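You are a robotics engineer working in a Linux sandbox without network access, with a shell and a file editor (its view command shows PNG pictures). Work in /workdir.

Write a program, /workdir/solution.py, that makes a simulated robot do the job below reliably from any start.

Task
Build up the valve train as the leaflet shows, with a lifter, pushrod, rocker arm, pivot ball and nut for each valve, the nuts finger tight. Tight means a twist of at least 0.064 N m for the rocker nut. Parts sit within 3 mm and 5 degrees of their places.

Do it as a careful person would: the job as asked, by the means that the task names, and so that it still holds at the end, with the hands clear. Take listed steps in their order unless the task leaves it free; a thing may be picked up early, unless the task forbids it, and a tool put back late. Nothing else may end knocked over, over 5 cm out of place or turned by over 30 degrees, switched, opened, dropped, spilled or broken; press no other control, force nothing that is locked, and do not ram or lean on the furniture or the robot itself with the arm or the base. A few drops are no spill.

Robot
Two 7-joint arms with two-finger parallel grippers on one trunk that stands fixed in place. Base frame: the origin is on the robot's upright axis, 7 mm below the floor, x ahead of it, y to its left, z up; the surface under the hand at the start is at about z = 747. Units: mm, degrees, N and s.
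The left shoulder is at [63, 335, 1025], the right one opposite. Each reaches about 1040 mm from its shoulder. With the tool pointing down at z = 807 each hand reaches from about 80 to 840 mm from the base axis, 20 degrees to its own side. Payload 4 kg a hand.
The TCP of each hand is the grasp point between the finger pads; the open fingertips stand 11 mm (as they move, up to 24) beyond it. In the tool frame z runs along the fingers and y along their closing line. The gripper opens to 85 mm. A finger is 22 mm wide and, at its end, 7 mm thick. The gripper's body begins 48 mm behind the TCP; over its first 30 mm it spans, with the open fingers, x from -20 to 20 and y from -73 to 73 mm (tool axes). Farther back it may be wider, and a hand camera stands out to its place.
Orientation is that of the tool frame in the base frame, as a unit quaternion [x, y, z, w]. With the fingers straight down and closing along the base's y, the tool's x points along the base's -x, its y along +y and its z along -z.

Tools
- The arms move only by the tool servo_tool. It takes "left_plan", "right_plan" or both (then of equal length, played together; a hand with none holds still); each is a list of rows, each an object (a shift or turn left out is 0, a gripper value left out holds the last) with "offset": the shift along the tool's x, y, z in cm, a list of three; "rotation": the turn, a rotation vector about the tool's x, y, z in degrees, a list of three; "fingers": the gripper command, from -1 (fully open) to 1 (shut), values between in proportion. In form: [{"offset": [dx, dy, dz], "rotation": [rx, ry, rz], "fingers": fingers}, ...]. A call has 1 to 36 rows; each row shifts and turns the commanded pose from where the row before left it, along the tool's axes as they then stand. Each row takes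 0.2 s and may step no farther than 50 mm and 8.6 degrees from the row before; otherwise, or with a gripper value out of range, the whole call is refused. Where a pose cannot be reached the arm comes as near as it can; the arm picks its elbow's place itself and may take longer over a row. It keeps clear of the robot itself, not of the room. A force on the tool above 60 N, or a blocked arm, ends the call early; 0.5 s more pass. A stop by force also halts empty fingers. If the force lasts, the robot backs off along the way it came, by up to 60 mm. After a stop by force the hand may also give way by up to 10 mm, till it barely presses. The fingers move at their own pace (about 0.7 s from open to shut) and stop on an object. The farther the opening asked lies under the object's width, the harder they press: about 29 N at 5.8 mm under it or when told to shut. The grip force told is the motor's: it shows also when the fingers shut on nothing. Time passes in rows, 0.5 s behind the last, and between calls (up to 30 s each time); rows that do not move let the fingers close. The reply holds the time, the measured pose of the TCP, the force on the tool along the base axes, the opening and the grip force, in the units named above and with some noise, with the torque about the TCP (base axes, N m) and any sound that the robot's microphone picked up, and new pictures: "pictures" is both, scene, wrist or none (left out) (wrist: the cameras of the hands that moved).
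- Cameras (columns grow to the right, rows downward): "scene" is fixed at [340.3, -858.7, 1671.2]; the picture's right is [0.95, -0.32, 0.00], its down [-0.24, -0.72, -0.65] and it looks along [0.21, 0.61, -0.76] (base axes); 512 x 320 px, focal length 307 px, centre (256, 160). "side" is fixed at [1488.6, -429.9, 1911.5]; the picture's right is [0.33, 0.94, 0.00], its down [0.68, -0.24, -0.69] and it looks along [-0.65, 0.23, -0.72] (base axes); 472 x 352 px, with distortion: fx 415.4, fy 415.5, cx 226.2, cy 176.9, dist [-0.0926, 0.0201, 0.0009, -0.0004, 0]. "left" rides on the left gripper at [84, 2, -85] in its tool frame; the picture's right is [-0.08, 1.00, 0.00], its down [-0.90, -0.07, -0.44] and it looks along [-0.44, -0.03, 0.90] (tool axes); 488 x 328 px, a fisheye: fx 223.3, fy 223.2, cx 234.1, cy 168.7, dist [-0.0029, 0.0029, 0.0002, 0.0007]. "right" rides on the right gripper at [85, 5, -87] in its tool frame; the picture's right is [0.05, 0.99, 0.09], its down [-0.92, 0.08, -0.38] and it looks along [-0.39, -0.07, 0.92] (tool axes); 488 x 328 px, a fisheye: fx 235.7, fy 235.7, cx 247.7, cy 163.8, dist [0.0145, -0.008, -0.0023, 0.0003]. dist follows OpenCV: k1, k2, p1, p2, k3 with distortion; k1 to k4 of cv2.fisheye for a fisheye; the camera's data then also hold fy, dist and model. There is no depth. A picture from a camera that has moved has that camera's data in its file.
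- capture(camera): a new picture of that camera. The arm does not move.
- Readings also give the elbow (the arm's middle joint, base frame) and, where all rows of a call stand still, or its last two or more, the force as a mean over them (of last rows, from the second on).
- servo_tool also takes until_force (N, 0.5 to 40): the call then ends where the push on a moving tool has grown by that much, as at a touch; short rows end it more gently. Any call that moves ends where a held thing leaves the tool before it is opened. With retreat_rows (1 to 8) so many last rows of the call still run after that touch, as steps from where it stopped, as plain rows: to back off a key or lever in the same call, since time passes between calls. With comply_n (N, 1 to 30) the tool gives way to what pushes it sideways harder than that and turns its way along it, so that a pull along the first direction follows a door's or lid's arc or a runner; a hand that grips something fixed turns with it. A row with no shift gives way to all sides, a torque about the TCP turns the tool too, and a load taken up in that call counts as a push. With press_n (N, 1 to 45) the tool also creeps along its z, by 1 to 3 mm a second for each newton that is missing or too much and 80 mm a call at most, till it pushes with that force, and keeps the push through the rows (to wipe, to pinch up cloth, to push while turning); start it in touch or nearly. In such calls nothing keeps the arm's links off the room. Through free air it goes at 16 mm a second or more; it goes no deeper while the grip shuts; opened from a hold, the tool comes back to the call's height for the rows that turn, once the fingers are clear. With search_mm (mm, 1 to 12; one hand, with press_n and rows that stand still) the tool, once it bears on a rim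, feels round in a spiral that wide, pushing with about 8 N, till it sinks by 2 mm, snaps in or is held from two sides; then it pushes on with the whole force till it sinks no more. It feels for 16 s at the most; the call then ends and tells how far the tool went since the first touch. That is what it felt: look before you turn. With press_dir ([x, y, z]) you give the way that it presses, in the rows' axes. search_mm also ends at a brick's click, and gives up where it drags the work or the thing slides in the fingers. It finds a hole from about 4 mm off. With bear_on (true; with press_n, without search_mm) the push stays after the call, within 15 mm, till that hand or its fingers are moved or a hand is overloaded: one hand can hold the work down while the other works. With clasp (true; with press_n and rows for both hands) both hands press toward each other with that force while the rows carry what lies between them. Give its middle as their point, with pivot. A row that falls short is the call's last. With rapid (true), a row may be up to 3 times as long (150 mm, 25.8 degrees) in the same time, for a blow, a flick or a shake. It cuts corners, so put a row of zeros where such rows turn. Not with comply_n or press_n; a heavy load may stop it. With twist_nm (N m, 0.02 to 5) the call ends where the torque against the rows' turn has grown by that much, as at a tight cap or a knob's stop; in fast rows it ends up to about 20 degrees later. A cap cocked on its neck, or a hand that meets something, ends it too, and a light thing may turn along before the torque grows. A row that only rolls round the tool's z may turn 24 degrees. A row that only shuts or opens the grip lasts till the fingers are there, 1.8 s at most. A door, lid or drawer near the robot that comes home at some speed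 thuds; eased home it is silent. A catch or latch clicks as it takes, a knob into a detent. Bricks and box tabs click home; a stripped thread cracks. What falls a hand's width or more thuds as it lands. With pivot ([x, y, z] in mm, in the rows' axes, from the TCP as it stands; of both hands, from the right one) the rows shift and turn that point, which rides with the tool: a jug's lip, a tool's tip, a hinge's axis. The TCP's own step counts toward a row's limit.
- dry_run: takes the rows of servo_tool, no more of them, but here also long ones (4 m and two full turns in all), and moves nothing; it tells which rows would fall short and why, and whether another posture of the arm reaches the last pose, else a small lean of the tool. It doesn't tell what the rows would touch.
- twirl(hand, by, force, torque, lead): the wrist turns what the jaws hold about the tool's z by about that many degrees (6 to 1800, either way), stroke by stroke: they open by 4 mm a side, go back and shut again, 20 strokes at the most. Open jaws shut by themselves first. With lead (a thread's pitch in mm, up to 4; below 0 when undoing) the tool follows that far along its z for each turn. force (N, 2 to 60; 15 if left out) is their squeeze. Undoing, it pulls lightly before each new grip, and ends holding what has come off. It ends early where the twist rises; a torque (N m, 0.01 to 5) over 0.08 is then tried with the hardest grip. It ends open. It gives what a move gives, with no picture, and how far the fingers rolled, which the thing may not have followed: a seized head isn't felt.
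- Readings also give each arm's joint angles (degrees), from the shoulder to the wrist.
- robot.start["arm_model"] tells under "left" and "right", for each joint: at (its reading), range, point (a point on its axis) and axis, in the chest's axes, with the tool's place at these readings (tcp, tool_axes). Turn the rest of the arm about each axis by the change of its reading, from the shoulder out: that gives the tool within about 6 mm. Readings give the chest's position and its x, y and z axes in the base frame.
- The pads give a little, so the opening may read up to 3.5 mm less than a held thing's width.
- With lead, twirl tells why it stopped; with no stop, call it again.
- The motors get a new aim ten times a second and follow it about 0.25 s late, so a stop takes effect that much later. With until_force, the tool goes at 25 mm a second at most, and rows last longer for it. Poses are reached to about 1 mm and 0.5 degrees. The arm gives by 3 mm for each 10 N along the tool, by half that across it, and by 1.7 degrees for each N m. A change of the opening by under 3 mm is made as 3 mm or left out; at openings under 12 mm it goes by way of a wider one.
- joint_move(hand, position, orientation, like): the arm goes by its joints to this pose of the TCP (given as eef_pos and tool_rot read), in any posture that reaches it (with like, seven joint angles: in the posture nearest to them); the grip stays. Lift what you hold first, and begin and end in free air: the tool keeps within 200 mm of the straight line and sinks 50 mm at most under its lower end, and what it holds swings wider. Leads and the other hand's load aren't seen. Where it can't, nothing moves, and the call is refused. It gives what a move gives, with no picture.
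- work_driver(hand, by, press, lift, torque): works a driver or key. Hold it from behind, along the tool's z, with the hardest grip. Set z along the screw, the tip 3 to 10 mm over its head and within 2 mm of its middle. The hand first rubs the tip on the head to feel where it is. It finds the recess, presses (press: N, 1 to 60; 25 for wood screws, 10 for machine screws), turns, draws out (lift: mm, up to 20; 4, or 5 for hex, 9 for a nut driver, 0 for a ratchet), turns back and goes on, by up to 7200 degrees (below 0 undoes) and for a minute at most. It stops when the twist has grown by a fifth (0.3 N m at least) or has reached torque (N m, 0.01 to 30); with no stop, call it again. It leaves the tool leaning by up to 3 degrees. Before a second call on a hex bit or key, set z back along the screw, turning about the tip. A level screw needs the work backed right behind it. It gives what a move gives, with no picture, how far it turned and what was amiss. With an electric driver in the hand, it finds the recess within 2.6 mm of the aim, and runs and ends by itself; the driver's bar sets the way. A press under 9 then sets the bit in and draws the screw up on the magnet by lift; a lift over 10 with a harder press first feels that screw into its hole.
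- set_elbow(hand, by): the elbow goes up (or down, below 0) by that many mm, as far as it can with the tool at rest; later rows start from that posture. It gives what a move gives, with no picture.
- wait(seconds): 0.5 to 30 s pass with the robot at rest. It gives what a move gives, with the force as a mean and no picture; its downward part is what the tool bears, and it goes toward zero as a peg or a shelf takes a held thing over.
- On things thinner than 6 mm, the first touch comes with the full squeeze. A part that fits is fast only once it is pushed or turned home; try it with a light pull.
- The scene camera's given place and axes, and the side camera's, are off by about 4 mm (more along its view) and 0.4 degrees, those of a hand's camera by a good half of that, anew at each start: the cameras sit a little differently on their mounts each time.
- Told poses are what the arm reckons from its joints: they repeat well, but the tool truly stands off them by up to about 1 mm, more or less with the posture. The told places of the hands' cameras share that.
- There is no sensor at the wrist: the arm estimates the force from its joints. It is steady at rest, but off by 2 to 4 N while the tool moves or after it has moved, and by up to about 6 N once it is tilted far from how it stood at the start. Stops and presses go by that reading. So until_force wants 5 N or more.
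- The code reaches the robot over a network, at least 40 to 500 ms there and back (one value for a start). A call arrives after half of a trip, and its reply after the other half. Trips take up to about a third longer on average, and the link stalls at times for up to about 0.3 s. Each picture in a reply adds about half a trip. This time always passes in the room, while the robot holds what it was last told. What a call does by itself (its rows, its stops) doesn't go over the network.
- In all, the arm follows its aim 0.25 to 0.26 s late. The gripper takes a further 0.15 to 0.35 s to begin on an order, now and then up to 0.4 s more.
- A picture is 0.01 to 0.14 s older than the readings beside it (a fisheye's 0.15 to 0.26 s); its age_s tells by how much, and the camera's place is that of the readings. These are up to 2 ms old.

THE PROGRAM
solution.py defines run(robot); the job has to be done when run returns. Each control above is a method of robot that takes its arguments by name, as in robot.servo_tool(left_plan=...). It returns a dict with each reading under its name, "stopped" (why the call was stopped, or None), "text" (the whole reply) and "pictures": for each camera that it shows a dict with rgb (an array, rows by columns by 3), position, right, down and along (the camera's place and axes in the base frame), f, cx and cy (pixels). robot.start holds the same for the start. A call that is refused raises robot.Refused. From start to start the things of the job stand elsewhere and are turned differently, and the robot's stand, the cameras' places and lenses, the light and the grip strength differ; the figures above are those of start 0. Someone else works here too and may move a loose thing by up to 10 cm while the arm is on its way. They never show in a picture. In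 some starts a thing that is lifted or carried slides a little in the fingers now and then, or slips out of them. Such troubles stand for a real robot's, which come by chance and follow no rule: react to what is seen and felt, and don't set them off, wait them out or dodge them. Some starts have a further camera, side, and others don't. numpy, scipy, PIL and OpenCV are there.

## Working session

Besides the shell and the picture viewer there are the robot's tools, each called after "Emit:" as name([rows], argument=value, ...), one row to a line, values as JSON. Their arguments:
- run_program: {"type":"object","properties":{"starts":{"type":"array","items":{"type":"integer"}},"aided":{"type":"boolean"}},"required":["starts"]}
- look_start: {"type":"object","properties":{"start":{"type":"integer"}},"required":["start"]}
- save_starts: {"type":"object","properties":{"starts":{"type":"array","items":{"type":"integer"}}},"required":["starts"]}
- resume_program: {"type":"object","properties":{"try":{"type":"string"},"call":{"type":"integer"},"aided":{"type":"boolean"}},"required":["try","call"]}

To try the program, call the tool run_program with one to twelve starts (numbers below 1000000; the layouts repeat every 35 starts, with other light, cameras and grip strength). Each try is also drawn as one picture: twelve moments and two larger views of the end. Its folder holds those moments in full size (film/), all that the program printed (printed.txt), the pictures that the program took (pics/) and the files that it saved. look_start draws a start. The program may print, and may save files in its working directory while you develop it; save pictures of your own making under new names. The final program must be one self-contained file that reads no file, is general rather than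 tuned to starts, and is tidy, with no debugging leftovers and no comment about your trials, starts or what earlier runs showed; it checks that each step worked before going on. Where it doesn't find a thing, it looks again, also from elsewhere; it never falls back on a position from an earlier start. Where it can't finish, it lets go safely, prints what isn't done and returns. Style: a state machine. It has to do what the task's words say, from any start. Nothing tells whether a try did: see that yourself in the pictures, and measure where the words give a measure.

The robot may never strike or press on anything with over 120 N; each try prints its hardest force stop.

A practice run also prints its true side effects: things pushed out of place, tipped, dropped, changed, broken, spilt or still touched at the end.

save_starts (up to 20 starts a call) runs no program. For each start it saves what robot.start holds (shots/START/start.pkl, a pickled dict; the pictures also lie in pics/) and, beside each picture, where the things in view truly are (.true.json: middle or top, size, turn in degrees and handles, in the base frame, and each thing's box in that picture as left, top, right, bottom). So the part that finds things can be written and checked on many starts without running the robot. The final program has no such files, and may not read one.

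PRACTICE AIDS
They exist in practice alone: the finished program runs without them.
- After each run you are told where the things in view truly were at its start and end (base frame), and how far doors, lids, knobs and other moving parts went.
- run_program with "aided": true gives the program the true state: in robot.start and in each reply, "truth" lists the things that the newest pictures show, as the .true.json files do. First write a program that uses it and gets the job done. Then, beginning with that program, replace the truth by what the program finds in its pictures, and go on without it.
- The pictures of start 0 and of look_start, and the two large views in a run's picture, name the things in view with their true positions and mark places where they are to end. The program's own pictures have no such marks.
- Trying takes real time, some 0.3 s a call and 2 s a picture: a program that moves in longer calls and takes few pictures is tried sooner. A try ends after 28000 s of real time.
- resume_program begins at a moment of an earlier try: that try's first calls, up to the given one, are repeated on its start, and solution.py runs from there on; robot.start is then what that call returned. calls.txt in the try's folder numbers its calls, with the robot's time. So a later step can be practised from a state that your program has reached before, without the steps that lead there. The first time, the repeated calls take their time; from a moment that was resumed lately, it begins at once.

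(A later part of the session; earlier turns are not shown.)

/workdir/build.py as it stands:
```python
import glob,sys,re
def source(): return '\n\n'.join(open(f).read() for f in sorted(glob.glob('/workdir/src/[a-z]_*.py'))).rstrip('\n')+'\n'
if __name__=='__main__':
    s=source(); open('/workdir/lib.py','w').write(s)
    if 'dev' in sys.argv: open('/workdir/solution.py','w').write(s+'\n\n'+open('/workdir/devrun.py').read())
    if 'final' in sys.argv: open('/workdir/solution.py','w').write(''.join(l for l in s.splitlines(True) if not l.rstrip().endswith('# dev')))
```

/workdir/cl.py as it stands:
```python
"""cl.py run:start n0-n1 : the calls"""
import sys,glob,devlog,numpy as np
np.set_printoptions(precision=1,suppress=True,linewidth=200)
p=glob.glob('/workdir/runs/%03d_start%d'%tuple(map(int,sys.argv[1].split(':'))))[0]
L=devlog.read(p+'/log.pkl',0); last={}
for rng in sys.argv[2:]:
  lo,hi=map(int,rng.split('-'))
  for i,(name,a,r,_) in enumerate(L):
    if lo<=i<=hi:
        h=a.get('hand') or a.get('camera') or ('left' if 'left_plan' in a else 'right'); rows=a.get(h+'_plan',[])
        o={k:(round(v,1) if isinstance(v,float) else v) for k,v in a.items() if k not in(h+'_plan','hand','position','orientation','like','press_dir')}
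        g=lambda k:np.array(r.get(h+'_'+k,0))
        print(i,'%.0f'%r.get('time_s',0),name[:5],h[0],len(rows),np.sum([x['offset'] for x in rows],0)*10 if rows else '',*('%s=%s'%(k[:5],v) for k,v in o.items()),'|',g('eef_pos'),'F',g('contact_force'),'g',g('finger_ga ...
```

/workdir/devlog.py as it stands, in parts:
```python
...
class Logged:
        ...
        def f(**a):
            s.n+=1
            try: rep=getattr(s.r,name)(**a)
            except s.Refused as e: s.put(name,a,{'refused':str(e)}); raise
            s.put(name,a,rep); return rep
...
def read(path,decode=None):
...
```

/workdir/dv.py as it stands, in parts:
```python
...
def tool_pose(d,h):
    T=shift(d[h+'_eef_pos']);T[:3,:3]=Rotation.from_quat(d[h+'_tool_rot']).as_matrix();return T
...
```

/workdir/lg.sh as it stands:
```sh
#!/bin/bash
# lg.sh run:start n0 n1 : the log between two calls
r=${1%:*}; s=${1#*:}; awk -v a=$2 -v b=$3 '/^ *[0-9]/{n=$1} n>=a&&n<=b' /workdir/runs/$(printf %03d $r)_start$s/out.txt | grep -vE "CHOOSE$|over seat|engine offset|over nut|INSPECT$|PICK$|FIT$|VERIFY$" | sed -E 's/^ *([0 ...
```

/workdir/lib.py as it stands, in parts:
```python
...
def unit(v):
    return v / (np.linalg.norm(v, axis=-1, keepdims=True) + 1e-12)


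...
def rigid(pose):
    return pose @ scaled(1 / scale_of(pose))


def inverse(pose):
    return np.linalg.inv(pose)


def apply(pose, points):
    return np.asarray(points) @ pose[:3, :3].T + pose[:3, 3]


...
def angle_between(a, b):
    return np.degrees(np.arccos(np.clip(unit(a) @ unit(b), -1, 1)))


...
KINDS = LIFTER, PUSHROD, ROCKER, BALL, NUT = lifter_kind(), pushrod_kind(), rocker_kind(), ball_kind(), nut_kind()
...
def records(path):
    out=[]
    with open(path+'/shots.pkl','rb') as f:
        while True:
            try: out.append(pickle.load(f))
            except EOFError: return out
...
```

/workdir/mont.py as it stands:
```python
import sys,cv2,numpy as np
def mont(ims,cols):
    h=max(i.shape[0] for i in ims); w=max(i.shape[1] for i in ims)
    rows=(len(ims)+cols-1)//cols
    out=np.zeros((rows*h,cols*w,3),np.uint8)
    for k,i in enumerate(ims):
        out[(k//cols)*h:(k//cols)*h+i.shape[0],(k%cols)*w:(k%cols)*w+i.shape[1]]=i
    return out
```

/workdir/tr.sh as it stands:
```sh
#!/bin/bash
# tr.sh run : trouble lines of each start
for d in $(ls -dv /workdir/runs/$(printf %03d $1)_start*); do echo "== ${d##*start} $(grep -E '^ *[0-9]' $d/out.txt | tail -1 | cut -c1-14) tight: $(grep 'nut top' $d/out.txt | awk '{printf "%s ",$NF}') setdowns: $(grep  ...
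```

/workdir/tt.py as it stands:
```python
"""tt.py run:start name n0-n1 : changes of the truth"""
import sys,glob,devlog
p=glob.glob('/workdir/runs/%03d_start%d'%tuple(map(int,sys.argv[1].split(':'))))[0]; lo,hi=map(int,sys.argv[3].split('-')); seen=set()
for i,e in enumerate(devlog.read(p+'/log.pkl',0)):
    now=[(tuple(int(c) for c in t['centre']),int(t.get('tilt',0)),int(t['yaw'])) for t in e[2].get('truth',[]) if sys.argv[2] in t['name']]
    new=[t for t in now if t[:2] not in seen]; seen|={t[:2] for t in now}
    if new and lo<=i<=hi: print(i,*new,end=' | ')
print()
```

```bash
cd /workdir; python ok.py 27 | cut -c1-260; ./tr.sh 27 130 | cut -c1-130 | head -90
```

```text
32 worst 1.5 OK slips 225:[ 95 288 197]
36 worst 1.6 OK slips
39 worst 1.1 ['rocker arm0 @1347 off 2.4 tilt 11', 'pivot ball0 @1347 off 1.4 tilt 7'] slips
41 worst 2.0 OK slips
42 worst 1.8 OK slips 108:[-147  154  141] 412:[ 30 313 205] 718:[  71 -295   86] 903:[ -74 -513  117]
43 worst 1.9 OK slips 435:[-136 -465   75] 576:[-171 -481  210]
46 worst 1.5 OK slips
47 worst 0.9 ['lifter2 unseen', 'pushrod0 unseen', 'pushrod1 unseen', 'pushrod2 unseen', 'pushrod3 unseen', 'rocker arm0 unseen', 'rocker arm1 unseen', 'rocker arm2 unseen', 'rocker arm3 unseen', 'pivot ball0 unseen', 'pivot ball1 unseen', 'pivot ball2 unseen'
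48 worst 1.6 OK slips
49 worst 2.6 ['lifter2 @916 off 2.7 tilt 0'] slips
50 worst 1.6 OK slips
51 worst 1.6 OK slips
== 32  878 2589 155  tight: -1.4 -1.4 -1.2 -1.3  setdowns: 0
   224 PICK: the left hand fell short: stopped in row 5 (left hand): the held thing left the tool; the commanded pose is now the m
== 36  760 2159 111  tight: -0.8 -1.1 -0.8 -1.0  setdowns: 1
== 39 1344 3722 168  tight: -0.3 -0.4 -0.3 -5.8 -6.8 -5.7 -5.8 -5.8 -5.9  setdowns: 0
   286 PICK: the fingers met something above the pushrod
   299 PICK: the pushrod is no longer where it was
   763 TIGHTEN: there is no nut on the stud
   845 TIGHTEN: there is no nut on the stud
   943 TIGHTEN: there is no nut on the stud
   1042 TIGHTEN: there is no nut on the stud
   1140 TIGHTEN: there is no nut on the stud
   1342 TIGHTEN: there is no nut on the stud
   ND  1 x nut not put on
== 41 1262 3602 158  tight: -7.0 -1.1 -1.2 -1.2  setdowns: 1
   344 PICK: the rocker arm is no longer where it was
   599 FIT: the nut does not show in the fingers as it was taken
   603 FIT: the nut has turned in the fingers
   626 TIGHTEN: there is no nut on the stud
   ND  1 x nut not put on
== 42 1367 4127 241  tight: -1.5 -1.2 -1.4 -1.4  setdowns: 6
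   105 FIT: the left hand fell short: stopped (left hand): the held thing left the tool; the commanded pose is now the measured on
   411 PICK: the right hand fell short: stopped in row 5 (right hand): the held thing left the tool; the commanded pose is now the
   716 FIT: the right hand fell short: stopped (right hand): the held thing left the tool; the commanded pose is now the measured 
   902 SET_DOWN: the right hand fell short: stopped in row 4 (right hand): the held thing left the tool; the commanded pose is now
== 43 1023 2766 155  tight: -1.5 -1.2 -1.4 -1.2  setdowns: 3
   294 PICK: the rocker arm is no longer where it was
   434 FIT: the right hand fell short: stopped in row 2 (right hand): the held thing left the tool; the commanded pose is now the 
   572 SET_DOWN: the right hand fell short: stopped (right hand): the held thing left the tool; the commanded pose is now the meas
== 46  808 2536 136  tight: -0.3 -0.1 -0.8 -0.6  setdowns: 0
== 47 1462 3522 518  tight:  setdowns: 0
   83 FIT: the right hand fell short: stopped in row 4 (right hand): the held thing left the tool; the commanded pose is now the m
   292 FIT: the right hand fell short: stopped (right hand): the held thing left the tool; the commanded pose is now the measured 
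   429 PICK: the fingers stand 0 mm apart on a part 23 mm wide
   705 PICK: the lifter is no longer where it was
   832 PICK: the lifter is no longer where it was
   978 PICK: the fingers stand 0 mm apart on a part 23 mm wide
   1010 PICK: the lifter is no longer where it was
   1136 PICK: the lifter is no longer where it was
   1260 PICK: the fingers stand 0 mm apart on a part 23 mm wide
   1290 PICK: the fingers stand 0 mm apart on a part 23 mm wide
   1318 PICK: the lifter is no longer where it was
   1354 PICK: the lifter is no longer where it was
   1461 PICK: the lifter is no longer where it was
   ND  1 x lifter not put on 4 x pushrod not put on 4 x rocker arm not put on 4 x pivot ball not put on 4 x nut not put on
== 48  825 2242 134  tight: -0.2 0.1 -1.5 -1.1  setdowns: 2
== 49  912 2490 129  tight: -1.2 -0.8 -1.0 -0.9  setdowns: 4
   534 FIT: the pivot ball does not show in the fingers as it was taken
   543 FIT: the pivot ball does not go down
   549 FIT: the pivot ball has turned in the fingers
   576 VERIFY: the pivot ball does not show in its place
== 50  751 2249 138  tight: 0.1 -0.2 -0.2 -0.4  setdowns: 0
== 51  751 2344 117  tight: -0.7 -0.2 -0.5 -0.7  setdowns: 0
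```

```bash
cd /workdir && ./lg.sh 27:39 270 310 130; echo ...; grep -n 'seated\|plan\|lowered\|searched\|foot' runs/027_start39/out.txt | awk '$2>310 && $2<770' | cut -d: -f2 | awk '{$2="";$3="";print}' | cut -c1-90 | head -60; ./lg.sh 27:39 735 765 250
```

```text
276 inspect pushrod [374.5 -1.7 772. ] 0.68 [(([-2.1, -6.1, 0.4]), 0.64)]
276 plan l c39 p-9 r-9 w12 o16 vNone
281 hover [1.9 2.2 0. ] 0.67
286 touch 1.2 -4.0 False
PICK: the fingers met something above the pushrod
288 RECOVER
296 inspect pushrod [475.8 323.1 828.6] 0.68 [(([ 6.2, -8.5, -0.1]), 0.74)]
296 plan l c2 p-0 r0 w8 o15 v3
299 hover [-0.4 -0.1 -0. ] -0.00
PICK: the pushrod is no longer where it was
299 RECOVER
307 inspect pushrod [481.9 314.6 828.4] 0.74 [(([ 7.6, 14.4, 0.1]), 1.18)]
307 plan l c4 p-10 r1 w8 o15 v3
...
324   foot True [-0.9 0.4 -0.3] [-0.3 -1.2 0.9]
328   seated 0.60 [ 0. 0.1 -0.1] [-0.4 -0.4 0.5]
337   plan r c2 p+0 r0 w27 o16 v3
358   lowered [0. 0.3 2.8] [-0.3 1.8 4.1]
361   seated 1.11 [ 0.1 -0.4 -0.1] [ 0.1 0.1 -0.2]
367   plan r c1 p-5 r0 w27 o16 v0
385   lowered [-0. 0.5 2.5] [0.1 0.2 2.7]
388   seated 0.62 [-0.5 0.4 0.4] [ 0.1 0.4 -0.1]
397   plan r c4 p-20 r0 w27 o16 v1
419   lowered [-0.3 0.1 2.8] [-2. -0.5 5.2]
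422   seated 0.71 [-0.7 0.1 0.5] [-0. -0.2 -0. ]
428   plan r c1 p+0 r-1 w27 o16 v2
448   lowered [-0.8 0.4 4. ] [-0.9 -0.6 0.7]
451   seated 0.89 [-0.6 0.3 0. ] [-0.2 -0.2 -0.3]
460   plan r c3 p-15 r-0 w20 o16 v0
480   lowered [-0.8 -0. -0.3] [0. 0.3 0.6]
483   seated 0.77 [-0.5 -0.2 0.5] [ 0.1 -0. -0.1]
489   plan r c3 p-15 r-0 w20 o16 v1
510   lowered [ 0.8 -0.3 0.6] [-1.1 -0.6 0.3]
513   seated 0.75 [-0.5 0.1 0.4] [-0. -0. 0.1]
518   plan r c3 p-15 r0 w20 o16 v2
540   lowered [-0.5 0.1 0.6] [-4.5 1.2 1.8]
543   seated 0.89 [0.1 0.7 0.1] [-0.1 0. -0.2]
551   plan r c1 p-0 r0 w20 o16 v3
572   lowered [-0.3 0.1 -0.2] [-1.7 1.2 0.4]
575   seated 0.78 [-0.9 0.4 0.5] [-0.1 -0.1 -0.3]
581   plan r c30 p-25 r-0 w19 o15 v3
603   lowered [ 0.1 -0.2 11.7] [-2.5 -0.4 1.4]
604   searched [-1.4 1.2 4.5] [ 0.1 -0.2 -0.5] it sank and bears again, or is held fro
607   seated 0.90 [-0.2 0.6 -0.4] [-0. -0.2 -0.5]
631   plan r c30 p+30 r-0 w19 o15 v2
651   lowered [-0.9 -0.2 4. ] [-2.2 0.3 0.7]
654   seated 1.03 [0.4 0.2 0.5] [-0.1 -0.1 1.2]
679   plan r c31 p-35 r0 w19 o15 v1
701   lowered [-0.4 0.3 4.3] [-0.1 1.1 0.8]
704   seated 1.04 [-0.4 0.3 -0.2] [-0.2 -0.2 -0.7]
727   plan r c37 p-45 r-0 w19 o15 v0
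748   lowered [ 1. -0.1 10.3] [-1.1 -0.6 1. ]
749   searched [12.4 2.3 -6.7] [-1.2 0.5 1.9] it sank and bears again, or is held fro
752   seated 0.42 [-1.4 -0.7 -0. ] [-0. 0.1 14.7]
737 touch 0.2 -0.5 False
739 gap 18.9 of 19.1 [-2.1 0.1 3.4]
745 in hand [-0. 0.] 0.0 0.63
748 lowered [ 1. -0.1 10.3] [-1.1 -0.6 1. ]
749 searched [12.4 2.3 -6.7] [-1.2 0.5 1.9] it sank and bears again, or is held fro
752 seated 0.42 [-1.4 -0.7 -0. ] [-0. 0.1 14.7]
752 TIGHTEN
752 lean 0 right
759 twirl 12.0 [-0.8 0.9 0.7] [14. 22. 16. 87. -6. 72. 19.] the grip shut on nothing
763 nut top -5.8
TIGHTEN: there is no nut on the stud
764 RECOVER
765 SURVEY
```

```bash
cd /workdir && ./lg.sh 27:41 570 630 200; echo; ./lg.sh 27:47 60 86 150;  ./lg.sh 27:47 262 296 150; python tt.py 27:47 lifter 60-300 | cut -c1-1500
```

```text
581 inspect nut [355.7 710.2 748.5] 0.70 [(([-1.3, 0.9, -2. ]), 1.52)]
581 plan l c30 p-30 r0 w20 o16 v0
585 hover [-0.1 0.2 0. ] 1.36
590 touch -0.0 0.2 False
591 gap 19.4 of 19.7 [-0.2 1.5 3.6]
599 in hand [-0. 0.] 0.0 0.11
FIT: the nut does not show in the fingers as it was taken
599 RECOVER
603 in hand [-0.6 7.2] 37.5 0.68
FIT: the nut has turned in the fingers
603 RECOVER
607 in hand [-0.6 0. ] 0.0 0.77
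610 lowered [ 1.1 -0.1 11. ] [ 0.1 -0.5 -1.8]
611 searched [-10. -11.7 -6.7] [ 0.2 0.2 -1.1] it sank and bears again, or is held from
614 seated 0.51 [ 0.9 -0. 0. ] [ 0.1 0.2 -0.4]
614 TIGHTEN
614 lean 0 left
623 twirl 0.0 [-0.1 0.1 0.4] [-18. 26. -1. 81. 1. 74. 6.] the jaws are shut, and hold nothing
626 nut top -7.0
TIGHTEN: there is no nut on the stud
627 RECOVER

70 inspect lifter [ 590.2 -219.6 774.7] 0.96 [(([-1. , -1.2, 0.6]), 0.53)]
70 wide [(([ 630.9, -129.6, 766.8]), 1.69), (([ 589.3, -220.9, 775.3]), 0.53)]
75 inspect lifter [ 630.9 -129.6 766.8] 1.69 [(([-0.5, -0.1, 0. ]), 1.46)]
75 ends 2.31 2
75 plan r c2 p-15 r-0 w21 o15 v0
78 hover [-0.1 -0.1 -0. ] 1.50
80 touch 31.4 0.0 False
82 gap 21.3 of 21.3 [-0.1 4. 2.2]
FIT: the right hand fell short: stopped in row 4 (right hand): the held thing left the tool; the commanded pose is now the measured one
84 RECOVER
263 touch 31.4 0.0 False
265 gap 21.3 of 21.3 [-0.3 2. 2.2]
270 in hand [-0. 0.] -2.5 0.91
273 lowered [0.4 0.2 0.9] [-2.1 2.7 0.9]
276 seated 1.15 [-0.6 -0.1 -0.4] [ 0.1 -0.2 0. ]
283 inspect lifter [479.9 58.3 766.8] 1.34 [(([ 0.7, -0.2, -0. ]), 1.47)]
283 ends 2.24 2
283 plan r c7 p-15 r0 w21 o15 v2
287 hover [-0. 0.1 -0. ] 1.48
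289 touch 31.4 0.0 False
291 gap 21.3 of 21.3 [0.2 3.5 1.7]
FIT: the right hand fell short: stopped (right hand): the held thing left the tool; the commanded pose is now the measured one
294 RECOVER
83 ((630, -129, 777), 0, 66) | 84 ((630, -130, 767), 2, 68) | 205 ((589, -219, 785), 0, 10) | 206 ((588, -219, 935), 0, 10) | 207 ((596, -217, 1050), 12, 9) | 208 ((589, -286, 1048), 20, -43) | 209 ((564, -349, 1043), 22, -95) | 210 ((528, -405, 1034), 17, -144) | 211 ((481, -453, 1024), 14, 162) | 212 ((473, -449, 933), 3, 162) | 213 ((482, -445, 835), 2, 162) | 215 ((483, -446, 837), 0, 162) | 216 ((482, -446, 825), 0, 162) | 217 ((482, -446, 808), 1, 162) | 218 ((482, -446, 805), 1, 162) | 219 ((482, -446, 803), 1, 162) | 220 ((481, -446, 795), 0, 161) | 239 ((631, -129, 777), 0, 68) | 240 ((630, -129, 956), 0, 68) | 241 ((613, -164, 965), 11, 111) | 242 ((579, -203, 969), 15, 157) | 243 ((529, -244, 967), 11, -154) | 244 ((470, -280, 957), 0, -104) | 245 ((480, -285, 837), 0, -104) | 247 ((480, -285, 838), 0, -104) | 248 ((480, -285, 802), 1, -104) | 249 ((480, -285, 795), 0, -104) | 265 ((356, -125, 767), 0, -56) | 266 ((356, -125, 777), 0, -56) | 267 ((357, -125, 897), 0, -56) | 268 ((471, -397, 896), 1, 168) | 269 ((481, -395, 837), 1, 167) | 270 ((481, -395, 837), 0, 167) | 271 ((481, -394, 837), 2, 167) | 272 ((481, -394, 803), 2, 167) | 274 ((481, -394, 795), 0, 163) | 292 ((480, 58, 777), 0, -151) | 293 ((480, 58, 837), 0, -151) | 294 ((390, -43, 753), 90, -9) | 295 ((212, -26, 108), 87, 53) | 296 ((264, 10, 13), 90, -127) | 
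```

```bash
cd /workdir && cat tt.py ok.py; sed -n '/^class Link/,$p' src/d_arm.py
```

```text
"""tt.py run:start name n0-n1 : changes of the truth"""
import sys,glob,devlog
p=glob.glob('/workdir/runs/%03d_start%d'%tuple(map(int,sys.argv[1].split(':'))))[0]; lo,hi=map(int,sys.argv[3].split('-')); seen=set()
for i,e in enumerate(devlog.read(p+'/log.pkl',0)):
    now=[(tuple(int(c) for c in t['centre']),int(t.get('tilt',0)),int(t['yaw'])) for t in e[2].get('truth',[]) if sys.argv[2] in t['name']]
    new=[t for t in now if t[:2] not in seen]; seen|={t[:2] for t in now}
    if new and lo<=i<=hi: print(i,*new,end=' | ')
print()
"""ok.py RUN : end state by the last truth seen at each seat; slips"""
from dv import *
import re
for d in sorted(glob.glob('/workdir/runs/%03d_start*'%int(sys.argv[1])),key=lambda p:int(p.split('start')[1])):
    L=devlog.read(d+'/log.pkl',0); R=[r for r in records(d) if r['tag']=='state']
    if not R: print(d,'no table'); continue
    E=R[-1]['engine']; bad=[]; worst=0
    for k in KINDS:
        for v in range(4):
            c=on_valve(E,v,FITTINGS[k].seat)[:3,3]; last=None
            for i,e in enumerate(L):
                for t in e[2].get('truth',[]):
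                    if k.name in t['name'] and not(k is ROCKER and 'nut' in t['name']) and np.linalg.norm(t['centre']-c)<22: last=(i,t)
            if last is None:
                if k is not NUT: bad.append(f'{k.name}{v} unseen')
                continue
            off=np.linalg.norm(last[1]['centre']-c); tilt=last[1].get('tilt',0)
            if k in(PUSHROD,NUT): tilt=min(tilt,180-tilt)
            tilt=abs(tilt-16*(k is PUSHROD))
            if k is not NUT and (off>2.6 or tilt>4): bad.append(f'{k.name}{v} @{last[0]} off {off:.1f} tilt {tilt:.0f}')
            elif k is not NUT: worst=max(worst,off)
    slips=[]
    for i,e in enumerate(L):
        if 'left the tool' in str(e[2].get('stopped')):
            h='left' if 'left hand' in e[2]['stopped'] else 'right'; slips.append('%d:%s'%(i,apply(inverse(rigid(E)),e[2][h+'_eef_pos']).round().astype(int)))
    print(d.split('start')[1],'worst %.1f'%worst,bad or 'OK','slips',*slips)
class Link:
    """The robot, with its newest readings."""

    def __init__(self, robot):
        self.robot = robot
        self.readings = dict(robot.start)

    def call(self, control, **arguments):
        try:
            reply = getattr(self.robot, control)(**arguments)
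        except self.robot.Refused as refusal:
            raise Trouble(f"{control} was refused: {refusal}") from refusal
        self.readings.update(reply)
        return reply


def glide(start, goal, step=45.0, turn_step=8.0):
    """Poses on the straight way from start to goal, both included."""
    way, rotation = goal[:3, 3] - start[:3, 3], rotation_between(start, goal)
    count = np.ceil(max(1, np.linalg.norm(way) / step, np.linalg.norm(rotation) / turn_step))
    share = np.linspace(0, 1, int(count) + 1)[:, None]
    poses = np.tile(start, (len(share), 1, 1))
    poses[:, :3, 3] += share * way
    poses[:, :3, :3] = start[:3, :3] @ Rotation.from_rotvec(share * rotation, degrees=True).as_matrix()
    return poses


class Arm:
    """One arm with its gripper and camera. Joint angles count the same way on both arms."""

    def __init__(self, link, side):
        self.link, self.side = link, side
        self.mount = Mount()
        self.held = self.unreached = None
        model = link.readings["arm_model"][side]
        self.shoulder = np.array([*model["point"][0][:2], 0]) + link.readings["chest position"]
        mirror = np.sign(np.dot(model["axis"][6], model["tool_axes"][2]))
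        self.signs = np.array([-mirror, 1, mirror, 1, mirror, 1, mirror])
        self.first_view = View(link.readings["pictures"][side], self.mount, self.pose)
        self.camera = inverse(self.pose) @ self.first_view.told

    def reading(self, name):
        return np.array(self.link.readings[f"{self.side}_{name}"], float)

    @property
    def pose(self):
        return shift(self.reading("eef_pos")) @ turn(Rotation.from_quat(self.reading("tool_rot")).as_rotvec(True))

    @property
    def gap(self):
        return float(self.reading("finger_gap"))

    @property
    def joints(self):
        return self.signs * self.reading("joint angles")

    @property
    def hand(self):
        """Balls that cover the hand and the part that it holds."""
        own = hand_balls(round(self.gap))
        return np.vstack([own, self.held.balls]) if self.held else own

    def postures(self, poses):
        """For each tool pose, with the elbow up: the elbow, the wrist and the joint angles."""
        poses = np.reshape(poses, (-1, 4, 4))
        wrist = poses[:, :3, 3] - HAND * poses[:, :3, 2]
        span = np.clip(np.linalg.norm(wrist - self.shoulder, axis=1, keepdims=True), NEAREST - 15, FARTHEST + 5)
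        out = unit(wrist - self.shoulder)
        rise = np.arccos((UPPER_ARM ** 2 + span ** 2 - FOREARM ** 2) / (2 * UPPER_ARM * span))
        upper = np.cos(rise) * out + np.sin(rise) * unit(Z - out[:, 2:] * out)
        along, across = unit(span * out - UPPER_ARM * upper), unit(np.cross(Z, out))
        bend = np.stack([np.cross(across, along), across, along], 1) @ poses[:, :3, :3]
        angles = (np.arctan2(out[:, 1], out[:, 0]), np.arccos(out[:, 2:]) - rise, np.zeros(len(poses)),
                  np.arccos((upper * along).sum(1)), np.arctan2(bend[:, 1, 2], bend[:, 0, 2]),
                  np.arccos(np.clip(bend[:, 2, 2], -1, 1)), np.arctan2(-bend[:, 2, 1], bend[:, 2, 0]))
        return self.shoulder + UPPER_ARM * upper, wrist, np.degrees(np.column_stack(angles))

    def tool_poses(self, joints):
        upper = Rotation.from_euler("ZYZ", joints[:, :3], degrees=True)
        fore = upper * Rotation.from_rotvec(joints[:, 3:4] * Y, degrees=True)
        hand = fore * Rotation.from_euler("ZYZ", joints[:, 4:] + 180 * Z, degrees=True)
        poses = np.tile(np.eye(4), (len(joints), 1, 1))
        poses[:, :3, :3] = hand.as_matrix()
        poses[:, :3, 3] = self.shoulder + upper.apply(UPPER_ARM * Z) + fore.apply(FOREARM * Z) + hand.apply(HAND * Z)
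        return poses

    def strain(self, poses):
        """How near each pose brings the arm to a limit: 0 is at ease, over 1 is out of reach."""
        _, wrist, joints = self.postures(poses)
        span, out = (np.linalg.norm((wrist - self.shoulder)[:, :axes], axis=1) for axes in (3, 2))
        swing, _, _, _, twist, bend, roll = np.abs(joints).T
        spare = [(FARTHEST - span) / 30, (span - NEAREST) / 50, (out - 130) / 100, (130 - swing) / 30,
                 (140 - twist) / 50, (bend - 10) / 12, (113 - bend) / 10, (165 - roll) / 30]
        return np.maximum(1 - np.min(spare, axis=0), 0)

    def can_glide(self, poses):
        strain, joints = self.strain(poses), self.postures(poses)[2]
        return strain.max() <= max(1.05, strain[0] + 0.05) and np.abs(np.diff(joints, axis=0)).max() < 90

    def sweep(self, start, goal):
        """The tool's poses while the joints go evenly from one set of angles to another."""
        count = np.abs((goal - start) / (1.2, 1.2, 2, 2, 3, 3, 6)).max()
        return self.tool_poses(np.linspace(start, goal, 2 * int(count / 2) + 3))

    def drawn_in(self, pose):
        """The pose, moved level toward the shoulder if it lies beyond reach."""
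        out = pose[:3, 3] - HAND * pose[:3, 2] - self.shoulder
        excess = np.hypot(*out[:2]) - np.sqrt(max((FARTHEST - 3) ** 2 - out[2] ** 2, 0))
        return shift(-max(excess, 0) * bearing(heading(out))) @ pose

    def detours(self, start, goal):
        """Ways round for a swing, each as poses within reach: to either side of its middle, or with the arm raised."""
        joints = self.postures([start, goal])[2]
        middle, aside = self.tool_poses(joints.mean(0)[None]), unit(np.cross(Z, goal[:3, 3] - start[:3, 3]))
        ways = [shift(distance * aside) @ middle for distance in (45, -45, 100, -100, 200, -200)]
        ways += [self.tool_poses(joints - (0, raised, 0, 0, 0, 0, 0)) for raised in (12, 25)]
        return [poses for poses in ways if self.strain(poses).max() < 0.95]

    def swing(self, goal, joints=None):
        """Goes to a pose by the joints, and tells whether the robot found a way.

        It goes in stages where the way bulges or tips a load, since the robot would take another way there.
        """
        if self.miss(goal) < 5:
            return True
        joints = self.postures(goal)[2][0] if joints is None else joints
        way = self.sweep(self.joints, joints)
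        bulge = np.abs(way - np.linspace(way[0], way[-1], len(way))).max(0)
        tips = np.linalg.norm(bulge[2, :3]) > (0.1 if self.reading("grip_force") > 5 else 0.3)
        if tips or bulge.max() > 80 or way[:, 2, 3].min() < way[[0, -1], 2, 3].min() - 30:
            return self.swing(way[len(way) // 2], (self.joints + joints) / 2) and self.swing(goal, joints)
        try:
            reply = self.link.call("joint_move", hand=self.side, position=goal[:3, 3].tolist(),
                                   orientation=Rotation.from_matrix(goal[:3, :3]).as_quat().tolist(),
                                   like=(self.signs * joints).tolist())
        except Trouble:
            note("swing refused", self.pose[:3, 3], goal[:3, 3], self.joints, joints)  # dev
            return False
        self.unreached = None
        self.check_arrival(goal, reply)
        return True

    def follow(self, poses, gap=None, rest=0, **options):
        """Moves through the poses, of which the first is the present one, then rests for some rows.

        Rows count from the pose last asked for, so one that the arm did not reach is taken back first.
        """
        if len(poses) and self.unreached is not None:
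            poses = [*glide(self.unreached, poses[0])[:-1], *poses]
        rows = [{"offset": list(a[:3, :3].T @ (b[:3, 3] - a[:3, 3]) / 10), "rotation": list(rotation_between(a, b))}
                for a, b in zip(poses, poses[1:])] + [{"offset": [0, 0, 0]} for _ in range(rest)]
        if gap is not None:
            rows[0]["fingers"] = 1 - 2 * gap / OPEN
        for first in range(0, len(rows), ROWS_PER_CALL):
            last = first + ROWS_PER_CALL >= len(rows)
            extras = {name: value for name, value in options.items() if last or name != "pictures"}
            reply = self.link.call("servo_tool", **{f"{self.side}_plan": rows[first:first + ROWS_PER_CALL]}, **extras)
            if reply["stopped"]:
                self.unreached = None
                return reply
        if len(poses):
            self.unreached = poses[-1] if self.miss(poses[-1]) > 3 else None
        return reply

    def move(self, *goals, step=25.0, **options):
        """Goes straight from pose to pose through free air."""
        poses = [self.pose]
        for goal in goals:
            if not np.allclose(goal, poses[-1]):
                poses += list(glide(poses[-1], goal, step)[1:])
        if len(poses) > 1:
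            self.check_arrival(goals[-1], self.follow(poses, **options))

    def settle(self, goal):
        """Closes in on a nearby pose."""
        for tolerance in 0.4, 1.0:
            if self.miss(goal) > tolerance:
                self.move(goal, step=10, rest=1)

    def feel(self, goal, step=1.0, force=5.0):
        """Moves slowly toward a pose, and tells whether a touch came first; a true one comes twice at one place."""
        for attempt in range(5):
            start = self.pose
            if not self.follow(glide(start, goal, step, step), until_force=force)["stopped"]:
                return False
            if attempt and self.miss(start) < 1.2:
                break
            step = min(step, 2)
        return True

    def open_to(self, gap):
        self.follow([], gap=gap, rest=2)

    def miss(self, goal):
        """How far the tool is from a pose, a degree counting as a millimetre."""
        return max(np.linalg.norm(goal[:3, 3] - self.pose[:3, 3]), np.linalg.norm(rotation_between(self.pose, goal)))

    def check_arrival(self, goal, reply):
        if reply["stopped"] or self.miss(goal) > 10:
            raise Trouble(f"the {self.side} hand fell short: {reply['stopped']}")

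    def look(self):
        reply = self.follow([], rest=2, pictures="wrist")
        if self.side not in reply["pictures"]:
            reply = self.link.call("capture", camera=self.side)
        view = View(reply["pictures"][self.side], self.mount, self.pose)
        mask_fingers(view, round(self.gap))
        return view
```

```bash
cd /workdir && cat > t64.py <<'E'
"""slips: kind, height of fall, motion, how far the part went"""
from dv import *
for d in sorted(sum((glob.glob('/workdir/runs/%03d_start*'%int(a)) for a in sys.argv[1:]),[])):
    if not os.path.exists(d+'/shots.pkl'): continue
    L=devlog.read(d+'/log.pkl',0); R=[r for r in records(d) if r['tag']=='state']
    if not R: continue
    E=rigid(R[-1]['engine']); last={}
    for i,e in enumerate(L):
        prev=dict(last); last.update(e[2])
        if 'left the tool' in str(e[2].get('stopped')):
            h='left' if 'left hand' in e[2]['stopped'] else 'right'
            s=[r for r in R if r['n']<i][-1]; k=KINDS[s['plan']['part'][0]]
            def T(j): return [np.array(t['centre']) for t in L[j][2].get('truth',[]) if k.name in t['name']]
            before=T(i-1); fin=None
            for j in range(i,min(i+45,len(L))):
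                for c in T(j):
                    if all(np.linalg.norm(c-b)>3 for b in before): fin=c
            p0,p1=tool_pose(prev,h),tool_pose(last,h); dt=last['time_s']-prev['time_s']
            pad=apply(inverse(E),apply(p1,17*Z)); f=None if fin is None else apply(inverse(E),fin)
            print('%-7s %4d %-7s %-5s'%(os.path.basename(d).replace('_start',':'),i,k.name[:7],e[0][:5]),'moved',(p1-p0)[:3,3].round().astype(int),'%.1fs'%dt,'at',pad.round().astype(int),'->',None if f is None else (f.round().astype(int), int(np.linalg.norm((f-pad)[:2]))))
E
python t64.py 18 19 20 22 23 24 26 27 | sort -k3,3 -s | sed 's/array//'
```

```text
020:30   121 lifter  servo moved [-1  3 40] 1.1s at [-186  228   90] -> (([-185,  228,   25]), 1)
022:14   118 lifter  servo moved [11 -9 38] 1.5s at [-181  214   92] -> (([-180,  257,   13]), 42)
022:24   151 lifter  servo moved [ 0  0 30] 1.3s at [-158  197   79] -> (([-173,  163,   11]), 38)
023:3    281 lifter  joint moved [ 15 -10  67] 1.4s at [  84 -484  145] -> (([ -21, -500,   10]), 106)
023:9    509 lifter  servo moved [1 0 1] 2.4s at [-66  78  76] -> (([-63,  84,  65]), 6)
026:29   162 lifter  servo moved [ 59  -4 -68] 1.8s at [-59  79 109] -> (([-117,  196,   11]), 130)
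026:32    72 lifter  servo moved [  0  -1 150] 2.4s at [-54 438 200] -> (([-42, 554,  11]), 116)
026:32    73 lifter  servo moved [0 0 0] 0.6s at [-54 438 200] -> (([-42, 554,  11]), 116)
026:33    72 lifter  servo moved [-1  0 30] 1.3s at [-76 329  89] -> (([-77, 329,  34]), 1)
026:40   134 lifter  servo moved [ 0  0 79] 1.4s at [-145  191  132] -> (([-123,  133,   16]), 61)
026:44    80 lifter  joint moved [   1 -201   -6] 3.5s at [ 85 209 300] -> (([99, 87, 12]), 122)
027:42   108 lifter  joint moved [  2 -28   4] 2.4s at [-146  152  124] -> (([-103,  171,   11]), 46)
027:47    84 lifter  servo moved [ 0 -1 74] 1.8s at [ 92 234 124] -> (([ 92, 235,  25]), 0)
027:47   294 lifter  joint moved [ -11 -106   18] 1.8s at [-66 318 129] -> (([-273,  378, -729]), 214)
020:30  1426 nut     joint moved [-32 -81  -5] 2.3s at [-155   84   57] -> None
022:18   899 nut     servo moved [  1   0 122] 1.9s at [ -97 -472  142] -> None
026:35   964 nut     servo moved [-1  1 48] 1.2s at [-185    8   71] -> None
026:44   780 nut     servo moved [ 0  1 54] 1.2s at [  47 -377   85] -> None
026:44   973 nut     servo moved [ 0  0 80] 1.5s at [-156 -313  110] -> None
018:19   427 pivot b joint moved [122 118  96] 3.0s at [-109   72  151] -> (([  0, -26, 193]), 146)
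022:14   581 pivot b joint moved [-132  -31  -51] 5.7s at [-141 -192   64] -> (([-113, -153,    7]), 47)
022:18   669 pivot b servo moved [ 0  0 63] 1.3s at [  38 -210  117] -> (([  41, -210,   16]), 2)
024:26   554 pivot b joint moved [16 98  0] 3.3s at [-119 -150   51] -> (([ -85, -167,    6]), 38)
026:35   628 pivot b servo moved [ 0  0 31] 1.4s at [-154 -419   49] -> (([-143, -435,    9]), 18)
026:45   536 pivot b joint moved [ 6 62  0] 2.5s at [-107 -221   50] -> (([-103, -152,    6]), 68)
027:42   718 pivot b joint moved [0 0 0] 1.0s at [  71 -295   69] -> (([  41, -296,   16]), 29)
027:42   903 pivot b servo moved [ 0  0 77] 1.9s at [ -78 -522  103] -> (([ -68, -501,    6]), 23)
027:43   435 pivot b servo moved [ 0  0 40] 1.1s at [-136 -465   58] -> None
027:43   576 pivot b joint moved [ -9  11 -14] 1.7s at [-172 -475  194] -> (([-149, -537,    5]), 65)
018:14   175 pushrod servo moved [ 1  1 42] 1.7s at [103 356 191] -> (([ 36, 279,  15]), 102)
018:14   195 pushrod joint moved [-45 -28  11] 3.3s at [ 47 337 244] -> (([-44,  88, 150]), 264)
018:24   201 pushrod servo moved [ 0  0 41] 1.7s at [116 333 175] -> (([124, 255,  78]), 77)
020:30   336 pushrod joint moved [-20 -72  11] 1.3s at [-89 177 226] -> (([-110,  122,   10]), 58)
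020:6    207 pushrod servo moved [ 0  0 44] 1.4s at [ 26 376 191] -> None
022:18   221 pushrod servo moved [ 0  0 36] 1.5s at [ 46 329 182] -> None
022:30   221 pushrod joint moved [ -40 -123   25] 1.7s at [-108  183  233] -> (([-120,  158,   19]), 27)
024:17   278 pushrod servo moved [-2  0 44] 1.4s at [-50 190 191] -> None
024:21   228 pushrod joint moved [-112 -114   39] 2.8s at [-198  194  251] -> (([-174,  110, -736]), 87)
026:28   262 pushrod servo moved [ 0  0 30] 1.5s at [  9 284 225] -> (([ 89, 305,  11]), 82)
026:31   223 pushrod servo moved [ 0  0 30] 1.3s at [-52 342 213] -> (([-50, 308, 101]), 34)
026:32   324 pushrod joint moved [-118 -119   10] 2.6s at [-22 229 221] -> (([-53, 175,  14]), 62)
026:32   703 pushrod servo moved [-1  0 22] 1.0s at [-26 222  47] -> None
026:35   255 pushrod servo moved [ 1 -1 42] 1.9s at [ 29 263 180] -> None
026:37   289 pushrod servo moved [ 1  0 39] 2.0s at [-50 203 169] -> None
027:32   225 pushrod servo moved [ 1  0 41] 1.4s at [ 95 288 180] -> None
027:42   412 pushrod servo moved [ 0  0 44] 2.1s at [ 32 322 190] -> (([ 36, 323,  85]), 4)
024:7    395 rocker  servo moved [0 0 1] 2.0s at [ 207 -117   10] -> (([  7,  32, 219]), 249)
026:29   474 rocker  servo moved [ 0  0 40] 1.3s at [  62 -374   69] -> (([  65, -371,   19]), 3)
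026:33   438 rocker  joint moved [-12 122  51] 3.2s at [ 108 -105  190] -> (([ 105, -117,    9]), 11)
026:37   447 rocker  servo moved [ -1   1 120] 2.2s at [  59 -330  149] -> (([  61, -326,   18]), 4)
026:37   570 rocker  servo moved [ -1 -16  98] 2.4s at [134 -28 115] -> (([106, -22,   9]), 28)
```

```bash
cd /workdir && cat > t65.py <<'E'
"""outcomes of searches"""
from dv import *
import re,collections
cnt=collections.Counter()
for d in sorted(sum((glob.glob('/workdir/runs/%03d_start*'%int(a)) for a in sys.argv[1:]),[])):
    Ls=open(d+'/out.txt').read().split('\n'); kind=plan=hand=None; L=None
    for i,l in enumerate(Ls):
        w=l.split()
        if len(w)<4: continue
        if w[3]=='inspect': kind=w[4]
        if w[3]=='plan': plan=' '.join(w[4:9])
        if w[3]=='in': hand=' '.join(w[5:])
        if w[3]=='lowered':
            cnt[kind]+=1
            if 'searched' in Ls[i+1]:
                cnt[kind+'!']+=1; L=L or devlog.read(d+'/log.pkl',0); h='left' if plan[0]=='l' else 'right'; n=int(w[0])
                a,b=tool_pose(L[n][2],h),tool_pose(L[n+1][2],h); m=(b-a)[:3,3]; y=unit(a[:3,1]*(1,1,0)); x=np.cross(y,-Z)
                print('%-7s %-6s %4s %-22s tilt %+3.0f z0 %4.1f'%(kind,os.path.basename(d)[1:].replace('_start',':'),w[0],plan,np.sign(a[2,0])*angle_between(a[:3,2],-Z),float(l.split('[')[1].split(']')[0].split()[2])),'moved x %+.1f y %+.1f z %+.1f'%(m@x,m@y,m[2]),'%.0fs'%(L[n+1][2]['time_s']-L[n][2]['time_s']),hand)
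print(cnt)
E
python t65.py 22 24 26 27 | sort -s -k1,1; python cl.py 27:39 746-750 | cut -c1-330; W=400 python cl.py 27:39 749-749
```

```text
Counter({'lifter': 168, 'pivot': 160, 'rocker': 156, 'nut': 156, 'nut!': 28, 'pivot!': 19, 'lifter!': 14})
lifter  22:18   107 l c2 p-15 r-0 w23      tilt -11 z0 26.0 moved x +1.7 y +0.1 z -31.3 5s [3.6 7.2] -3.75 0.92
lifter  22:18   168 l c3 p-20 r-0 w23      tilt -23 z0 26.9 moved x +0.7 y -0.5 z -33.7 4s [3.6 7.2] 2.5 0.84
lifter  22:24   271 l c27 p+20 r-0 w21     tilt -69 z0 23.1 moved x +1.3 y +0.7 z -29.6 4s [-0. 0.] -1.25 0.95
lifter  22:30   133 l c1 p-5 r0 w21        tilt  -4 z0 22.5 moved x +1.5 y -0.1 z -25.3 19s [0.6 0. ] -1.25 0.76
lifter  24:16   110 r c2 p-15 r0 w22       tilt -14 z0 24.3 moved x +0.4 y -0.5 z -30.4 4s [-0. 0.] -1.25 0.83
lifter  24:7    168 l c20 p+30 r-0 w23     tilt -60 z0 24.4 moved x +0.6 y +0.5 z -29.8 4s [-0. 0.] 0.0 1.00
lifter  26:29   277 r c21 p-45 r0 w21      tilt +48 z0 22.3 moved x +0.4 y -0.1 z -22.9 19s [-0. 0.] -2.5 1.48
lifter  26:31   170 l c2 p-15 r0 w22       tilt -15 z0 23.0 moved x +0.0 y +0.3 z -28.6 4s [-0. 0.] 0.0 0.72
lifter  26:32   206 l c18 p-45 r-0 w22     tilt +46 z0 23.3 moved x -0.4 y +0.4 z -24.2 4s [-0. 0.] -1.25 1.54
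lifter  26:32   242 l c2 p-15 r0 w22       tilt -14 z0 22.5 moved x -0.7 y +0.9 z -28.5 13s [0.6 0.9] -1.25 0.95
lifter  26:33   235 r c0 p-5 r-0 w21       tilt  -4 z0 22.5 moved x +0.2 y +0.4 z -26.6 19s [-0. 0.] -1.25 0.79
lifter  26:40   329 r c24 p-40 r0 w23      tilt +56 z0 25.1 moved x -2.9 y -0.8 z -16.5 12s [-0. 0.] -1.25 1.42
lifter  27:42   240 r c19 p+30 r0 w23      tilt -60 z0 23.6 moved x +1.0 y -1.4 z -29.2 20s [-0.6 0. ] 0.0 1.02
lifter  27:46    84 l c2 p-15 r-0 w22      tilt -16 z0 23.3 moved x +1.8 y +0.4 z -28.9 15s [-0. 0.] 1.25 0.78
nut     22:13   667 l c28 p+25 r-0 w19     tilt -65 z0 10.7 moved x +2.1 y +0.1 z -9.9 4s [-0. 0.] -1.25 0.43
nut     22:14   896 r c28 p+25 r-0 w20     tilt -65 z0 10.5 moved x +2.4 y +0.2 z -10.7 6s [0.6 0. ] 0.0 0.72
nut     22:19   586 r c43 p+25 r-0 w17     tilt -65 z0 10.2 moved x +0.6 y -0.2 z -6.7 3s [0.6 0. ] 0.0 0.54
nut     22:19   712 l c34 p+20 r0 w17      tilt -70 z0 11.1 moved x +1.8 y +0.3 z -7.7 4s [0.6 0. ] 0.0 0.44
nut     22:30   690 r c31 p+20 r-0 w18     tilt -70 z0 11.2 moved x +1.3 y +0.5 z -7.7 4s [0.6 0. ] 0.0 1.09
nut     24:11   601 r c28 p-25 r0 w20      tilt +56 z0 12.7 moved x +0.9 y -0.1 z -7.3 3s [1.2 0.9] 8.75 0.93
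nut     24:12   704 l c29 p+25 r-0 w19     tilt -65 z0 10.1 moved x +2.0 y +0.0 z -6.2 4s [-0. 0.] -1.25 0.20
nut     24:16   554 r c30 p+20 r-0 w19     tilt -71 z0 10.2 moved x +0.5 y -0.4 z -6.9 2s [-0. 0.] 1.25 0.87
nut     24:16   606 r c41 p-35 r-0 w19     tilt +51 z0  9.3 moved x +0.9 y +0.0 z -7.6 3s [-1.2 1.8] 3.75 0.89
nut     24:16   655 l c28 p-25 r-0 w19     tilt +61 z0 12.0 moved x +0.8 y +0.3 z -7.5 3s [0.6 0.9] 3.75 0.91
nut     24:17   734 l c27 p+25 r-0 w20     tilt -65 z0 11.0 moved x +1.8 y -0.7 z -7.9 4s [-0. 0.] 0.0 0.86
nut     24:25   551 l c30 p+15 r-0 w18     tilt -75 z0 10.7 moved x +0.7 y +1.0 z -8.6 4s [-0. 0.] 0.0 0.44
nut     24:25   700 r c33 p-35 r0 w18      tilt +54 z0 10.1 moved x -0.6 y +0.2 z -7.3 6s [-0. 0.] 1.25 0.92
nut     26:40   844 l c27 p+25 r-0 w20     tilt -65 z0 11.9 moved x +1.6 y -0.1 z -8.8 4s [1.2 0.9] 0.0 0.57
nut     26:44  1072 l c28 p+25 r0 w19      tilt -65 z0 10.6 moved x +1.0 y +0.1 z -8.3 6s [0.6 0.9] 1.25 0.47
nut     26:45   819 r c32 p-20 r-0 w18     tilt +70 z0 10.2 moved x -2.8 y -0.3 z -7.5 4s [-0. 0.] -1.25 0.29
nut     27:32   701 r c30 p+30 r-0 w19     tilt -58 z0 10.7 moved x +2.7 y +1.4 z -7.1 6s [-1.2 -1.8] -2.5 0.82
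nut     27:39   603 r c30 p-25 r-0 w19     tilt +65 z0 11.7 moved x -2.0 y -0.5 z -7.2 6s [-0. 0.] 0.0 0.44
nut     27:39   748 r c37 p-45 r-0 w19     tilt +45 z0 10.3 moved x +11.5 y -2.1 z -17.0 5s [-0. 0.] 0.0 0.63
nut     27:41   610 l c30 p-30 r0 w20      tilt +23 z0 11.0 moved x -12.0 y +10.7 z -17.7 10s [-0.6 0. ] 0.0 0.77
nut     27:41   709 l c29 p+25 r-0 w20     tilt -65 z0  9.8 moved x +1.7 y -0.7 z -9.1 4s [-0.6 0. ] 0.0 0.25
nut     27:41   769 l c29 p+30 r0 w20      tilt -60 z0 10.5 moved x +1.5 y -0.1 z -9.4 5s [0.6 0. ] 0.0 0.66
nut     27:42  1233 r c28 p-25 r-0 w20     tilt +64 z0  9.5 moved x -0.9 y +0.0 z -6.6 3s [-0. 0.] 1.25 0.67
nut     27:43   876 r c30 p+25 r-0 w19     tilt -65 z0 10.3 moved x +1.2 y +0.9 z -6.9 4s [-0. 0.] 0.0 0.72
nut     27:49   836 r c28 p+30 r-0 w20     tilt -61 z0  9.8 moved x +1.1 y -0.7 z -10.1 4s [0.6 0. ] 1.25 1.01
nut     27:50   614 l c33 p+15 r-0 w18     tilt -76 z0 11.5 moved x +1.4 y +0.1 z -8.3 4s [0.6 0. ] 1.25 0.68
nut     27:50   665 l c32 p+20 r0 w18      tilt -70 z0 11.8 moved x +1.6 y +0.6 z -8.1 4s [0.6 0. ] 0.0 0.35
nut     27:51   726 l c35 p-35 r-3 w19     tilt +68 z0 11.0 moved x +1.1 y +0.4 z -8.1 3s [-0. 0.] 0.0 1.13
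pivot   22:13   452 r c3 p-15 r-0 w20      tilt -13 z0 10.1 moved x +0.4 y -1.1 z -14.1 6s [-0.6 0. ] -1.25 1.00
pivot   22:18   871 r c22 p+30 r0 w20      tilt -61 z0 10.2 moved x +3.3 y +1.0 z -10.8 6s [0.6 0.9] -2.5 0.41
pivot   22:30   533 r c2 p-0 r0 w19        tilt  -1 z0  7.5 moved x -1.6 y -0.2 z -14.6 4s [0.6 2.7] 1.25 0.86
pivot   22:34   487 r c3 p-25 r-0 w21      tilt -10 z0 15.4 moved x -0.6 y +0.2 z -10.2 4s [1.2 2.7] 2.5 0.57
pivot   24:16   522 l c27 p-5 r0 w20       tilt  -4 z0 10.2 moved x -1.2 y +1.7 z -15.3 5s [-0. 0.] -1.25 1.01
pivot   24:17   652 l c23 p+20 r-0 w21     tilt -39 z0 10.2 moved x +0.6 y -0.5 z -15.9 11s [-0. 0.] -1.25 0.72
pivot   24:26   499 r c25 p-25 r0 w19      tilt -25 z0  9.7 moved x -0.8 y -0.2 z -14.3 8s [0.6 0.9] 0.0 0.67
pivot   26:27   457 r c5 p-15 r-0 w18      tilt -15 z0  8.4 moved x -1.2 y -1.5 z -11.5 5s [-0. 0.] 0.0 0.91
pivot   26:29   706 r c13 p-25 r-0 w19     tilt  -8 z0 14.2 moved x -0.1 y +0.6 z -18.5 7s [-0. 0.] 1.25 0.40
pivot   26:35   769 r c28 p-15 r0 w19      tilt +75 z0 12.5 moved x -1.4 y +0.7 z -17.1 4s [-0. 0.] 0.0 0.87
pivot   26:37   911 r c19 p-6 r4 w18       tilt  +9 z0 11.0 moved x +2.2 y +1.2 z -7.1 7s [-0. 0.] 0.0 0.58
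pivot   26:37   922 r c19 p-6 r4 w18       tilt +10 z0 10.3 moved x +2.0 y -0.6 z -6.8 8s [-0. 0.] 0.0 0.45
pivot   26:37   933 r c19 p-6 r4 w18       tilt +10 z0  9.5 moved x +1.8 y -0.1 z -6.6 8s [-0.6 0. ] 0.0 0.44
pivot   27:32   669 r c39 p+5 r-0 w20      tilt -55 z0  9.7 moved x +0.7 y +0.4 z -16.2 3s [0.6 0. ] 0.0 0.50
pivot   27:46   596 r c35 p-15 r-0 w20     tilt -76 z0 11.4 moved x +2.9 y +0.3 z -16.7 7s [1.2 0. ] -1.25 0.21
pivot   27:48   493 r c2 p+15 r-0 w20      tilt +15 z0 10.6 moved x -2.7 y -1.1 z -14.6 6s [0.6 1.8] -1.25 0.44
pivot   27:48   593 r c24 p-10 r0 w20      tilt -68 z0 10.1 moved x +1.8 y +1.0 z -13.9 4s [0.6 0. ] 0.0 0.33
pivot   27:49   541 r c26 p-25 r0 w21      tilt -25 z0 14.0 moved x -2.4 y -0.0 z -8.1 4s [-0. 0.] 0.0 0.12
pivot   27:49   565 r c26 p-25 r0 w21      tilt -55 z0 11.0 moved x +7.3 y -7.5 z -19.6 9s [-0. 0.] 0.0 0.53
746 2279 servo r 2 [-0.1  0.5  0.3] | [ 454.5 -142.  1021.9] F [-2.3 -0.5  1.5] g 18.9 
747 2282 servo r 15 [-16.1   0.1  15.3] until=5.0 | [ 455.1 -141.9 1010.7] F [0.  0.7 3.7] g 18.9 stopped in row 11 (right hand): the force on the t
748 2284 servo r 8 [-8.6  0.2  6.9] until=5.0 | [ 454.9 -142.2 1010. ] F [-1.1 -0.6  1. ] g 18.9 stopped in row 6 (right hand): the force on the to
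749 2290 servo r 3 [0 0 0] press=7 searc=3 | [ 466.3 -139.8  993. ] F [-1.2  0.5  1.9] g 18.9 stopped in row 3 (right hand): it sank and bears a
750 2291 servo r 2 [0 0 0] | [ 466.3 -139.8  992.9] F [-1.5 -0.1  0.7] g 28.8 
749 2290 servo r 3 [0 0 0] press=7 searc=3 | [ 466.3 -139.8  993. ] F [-1.2  0.5  1.9] g 18.9 stopped in row 3 (right hand): it sank and bears again, or is held from two sides; the commanded pose is now the measured one
```

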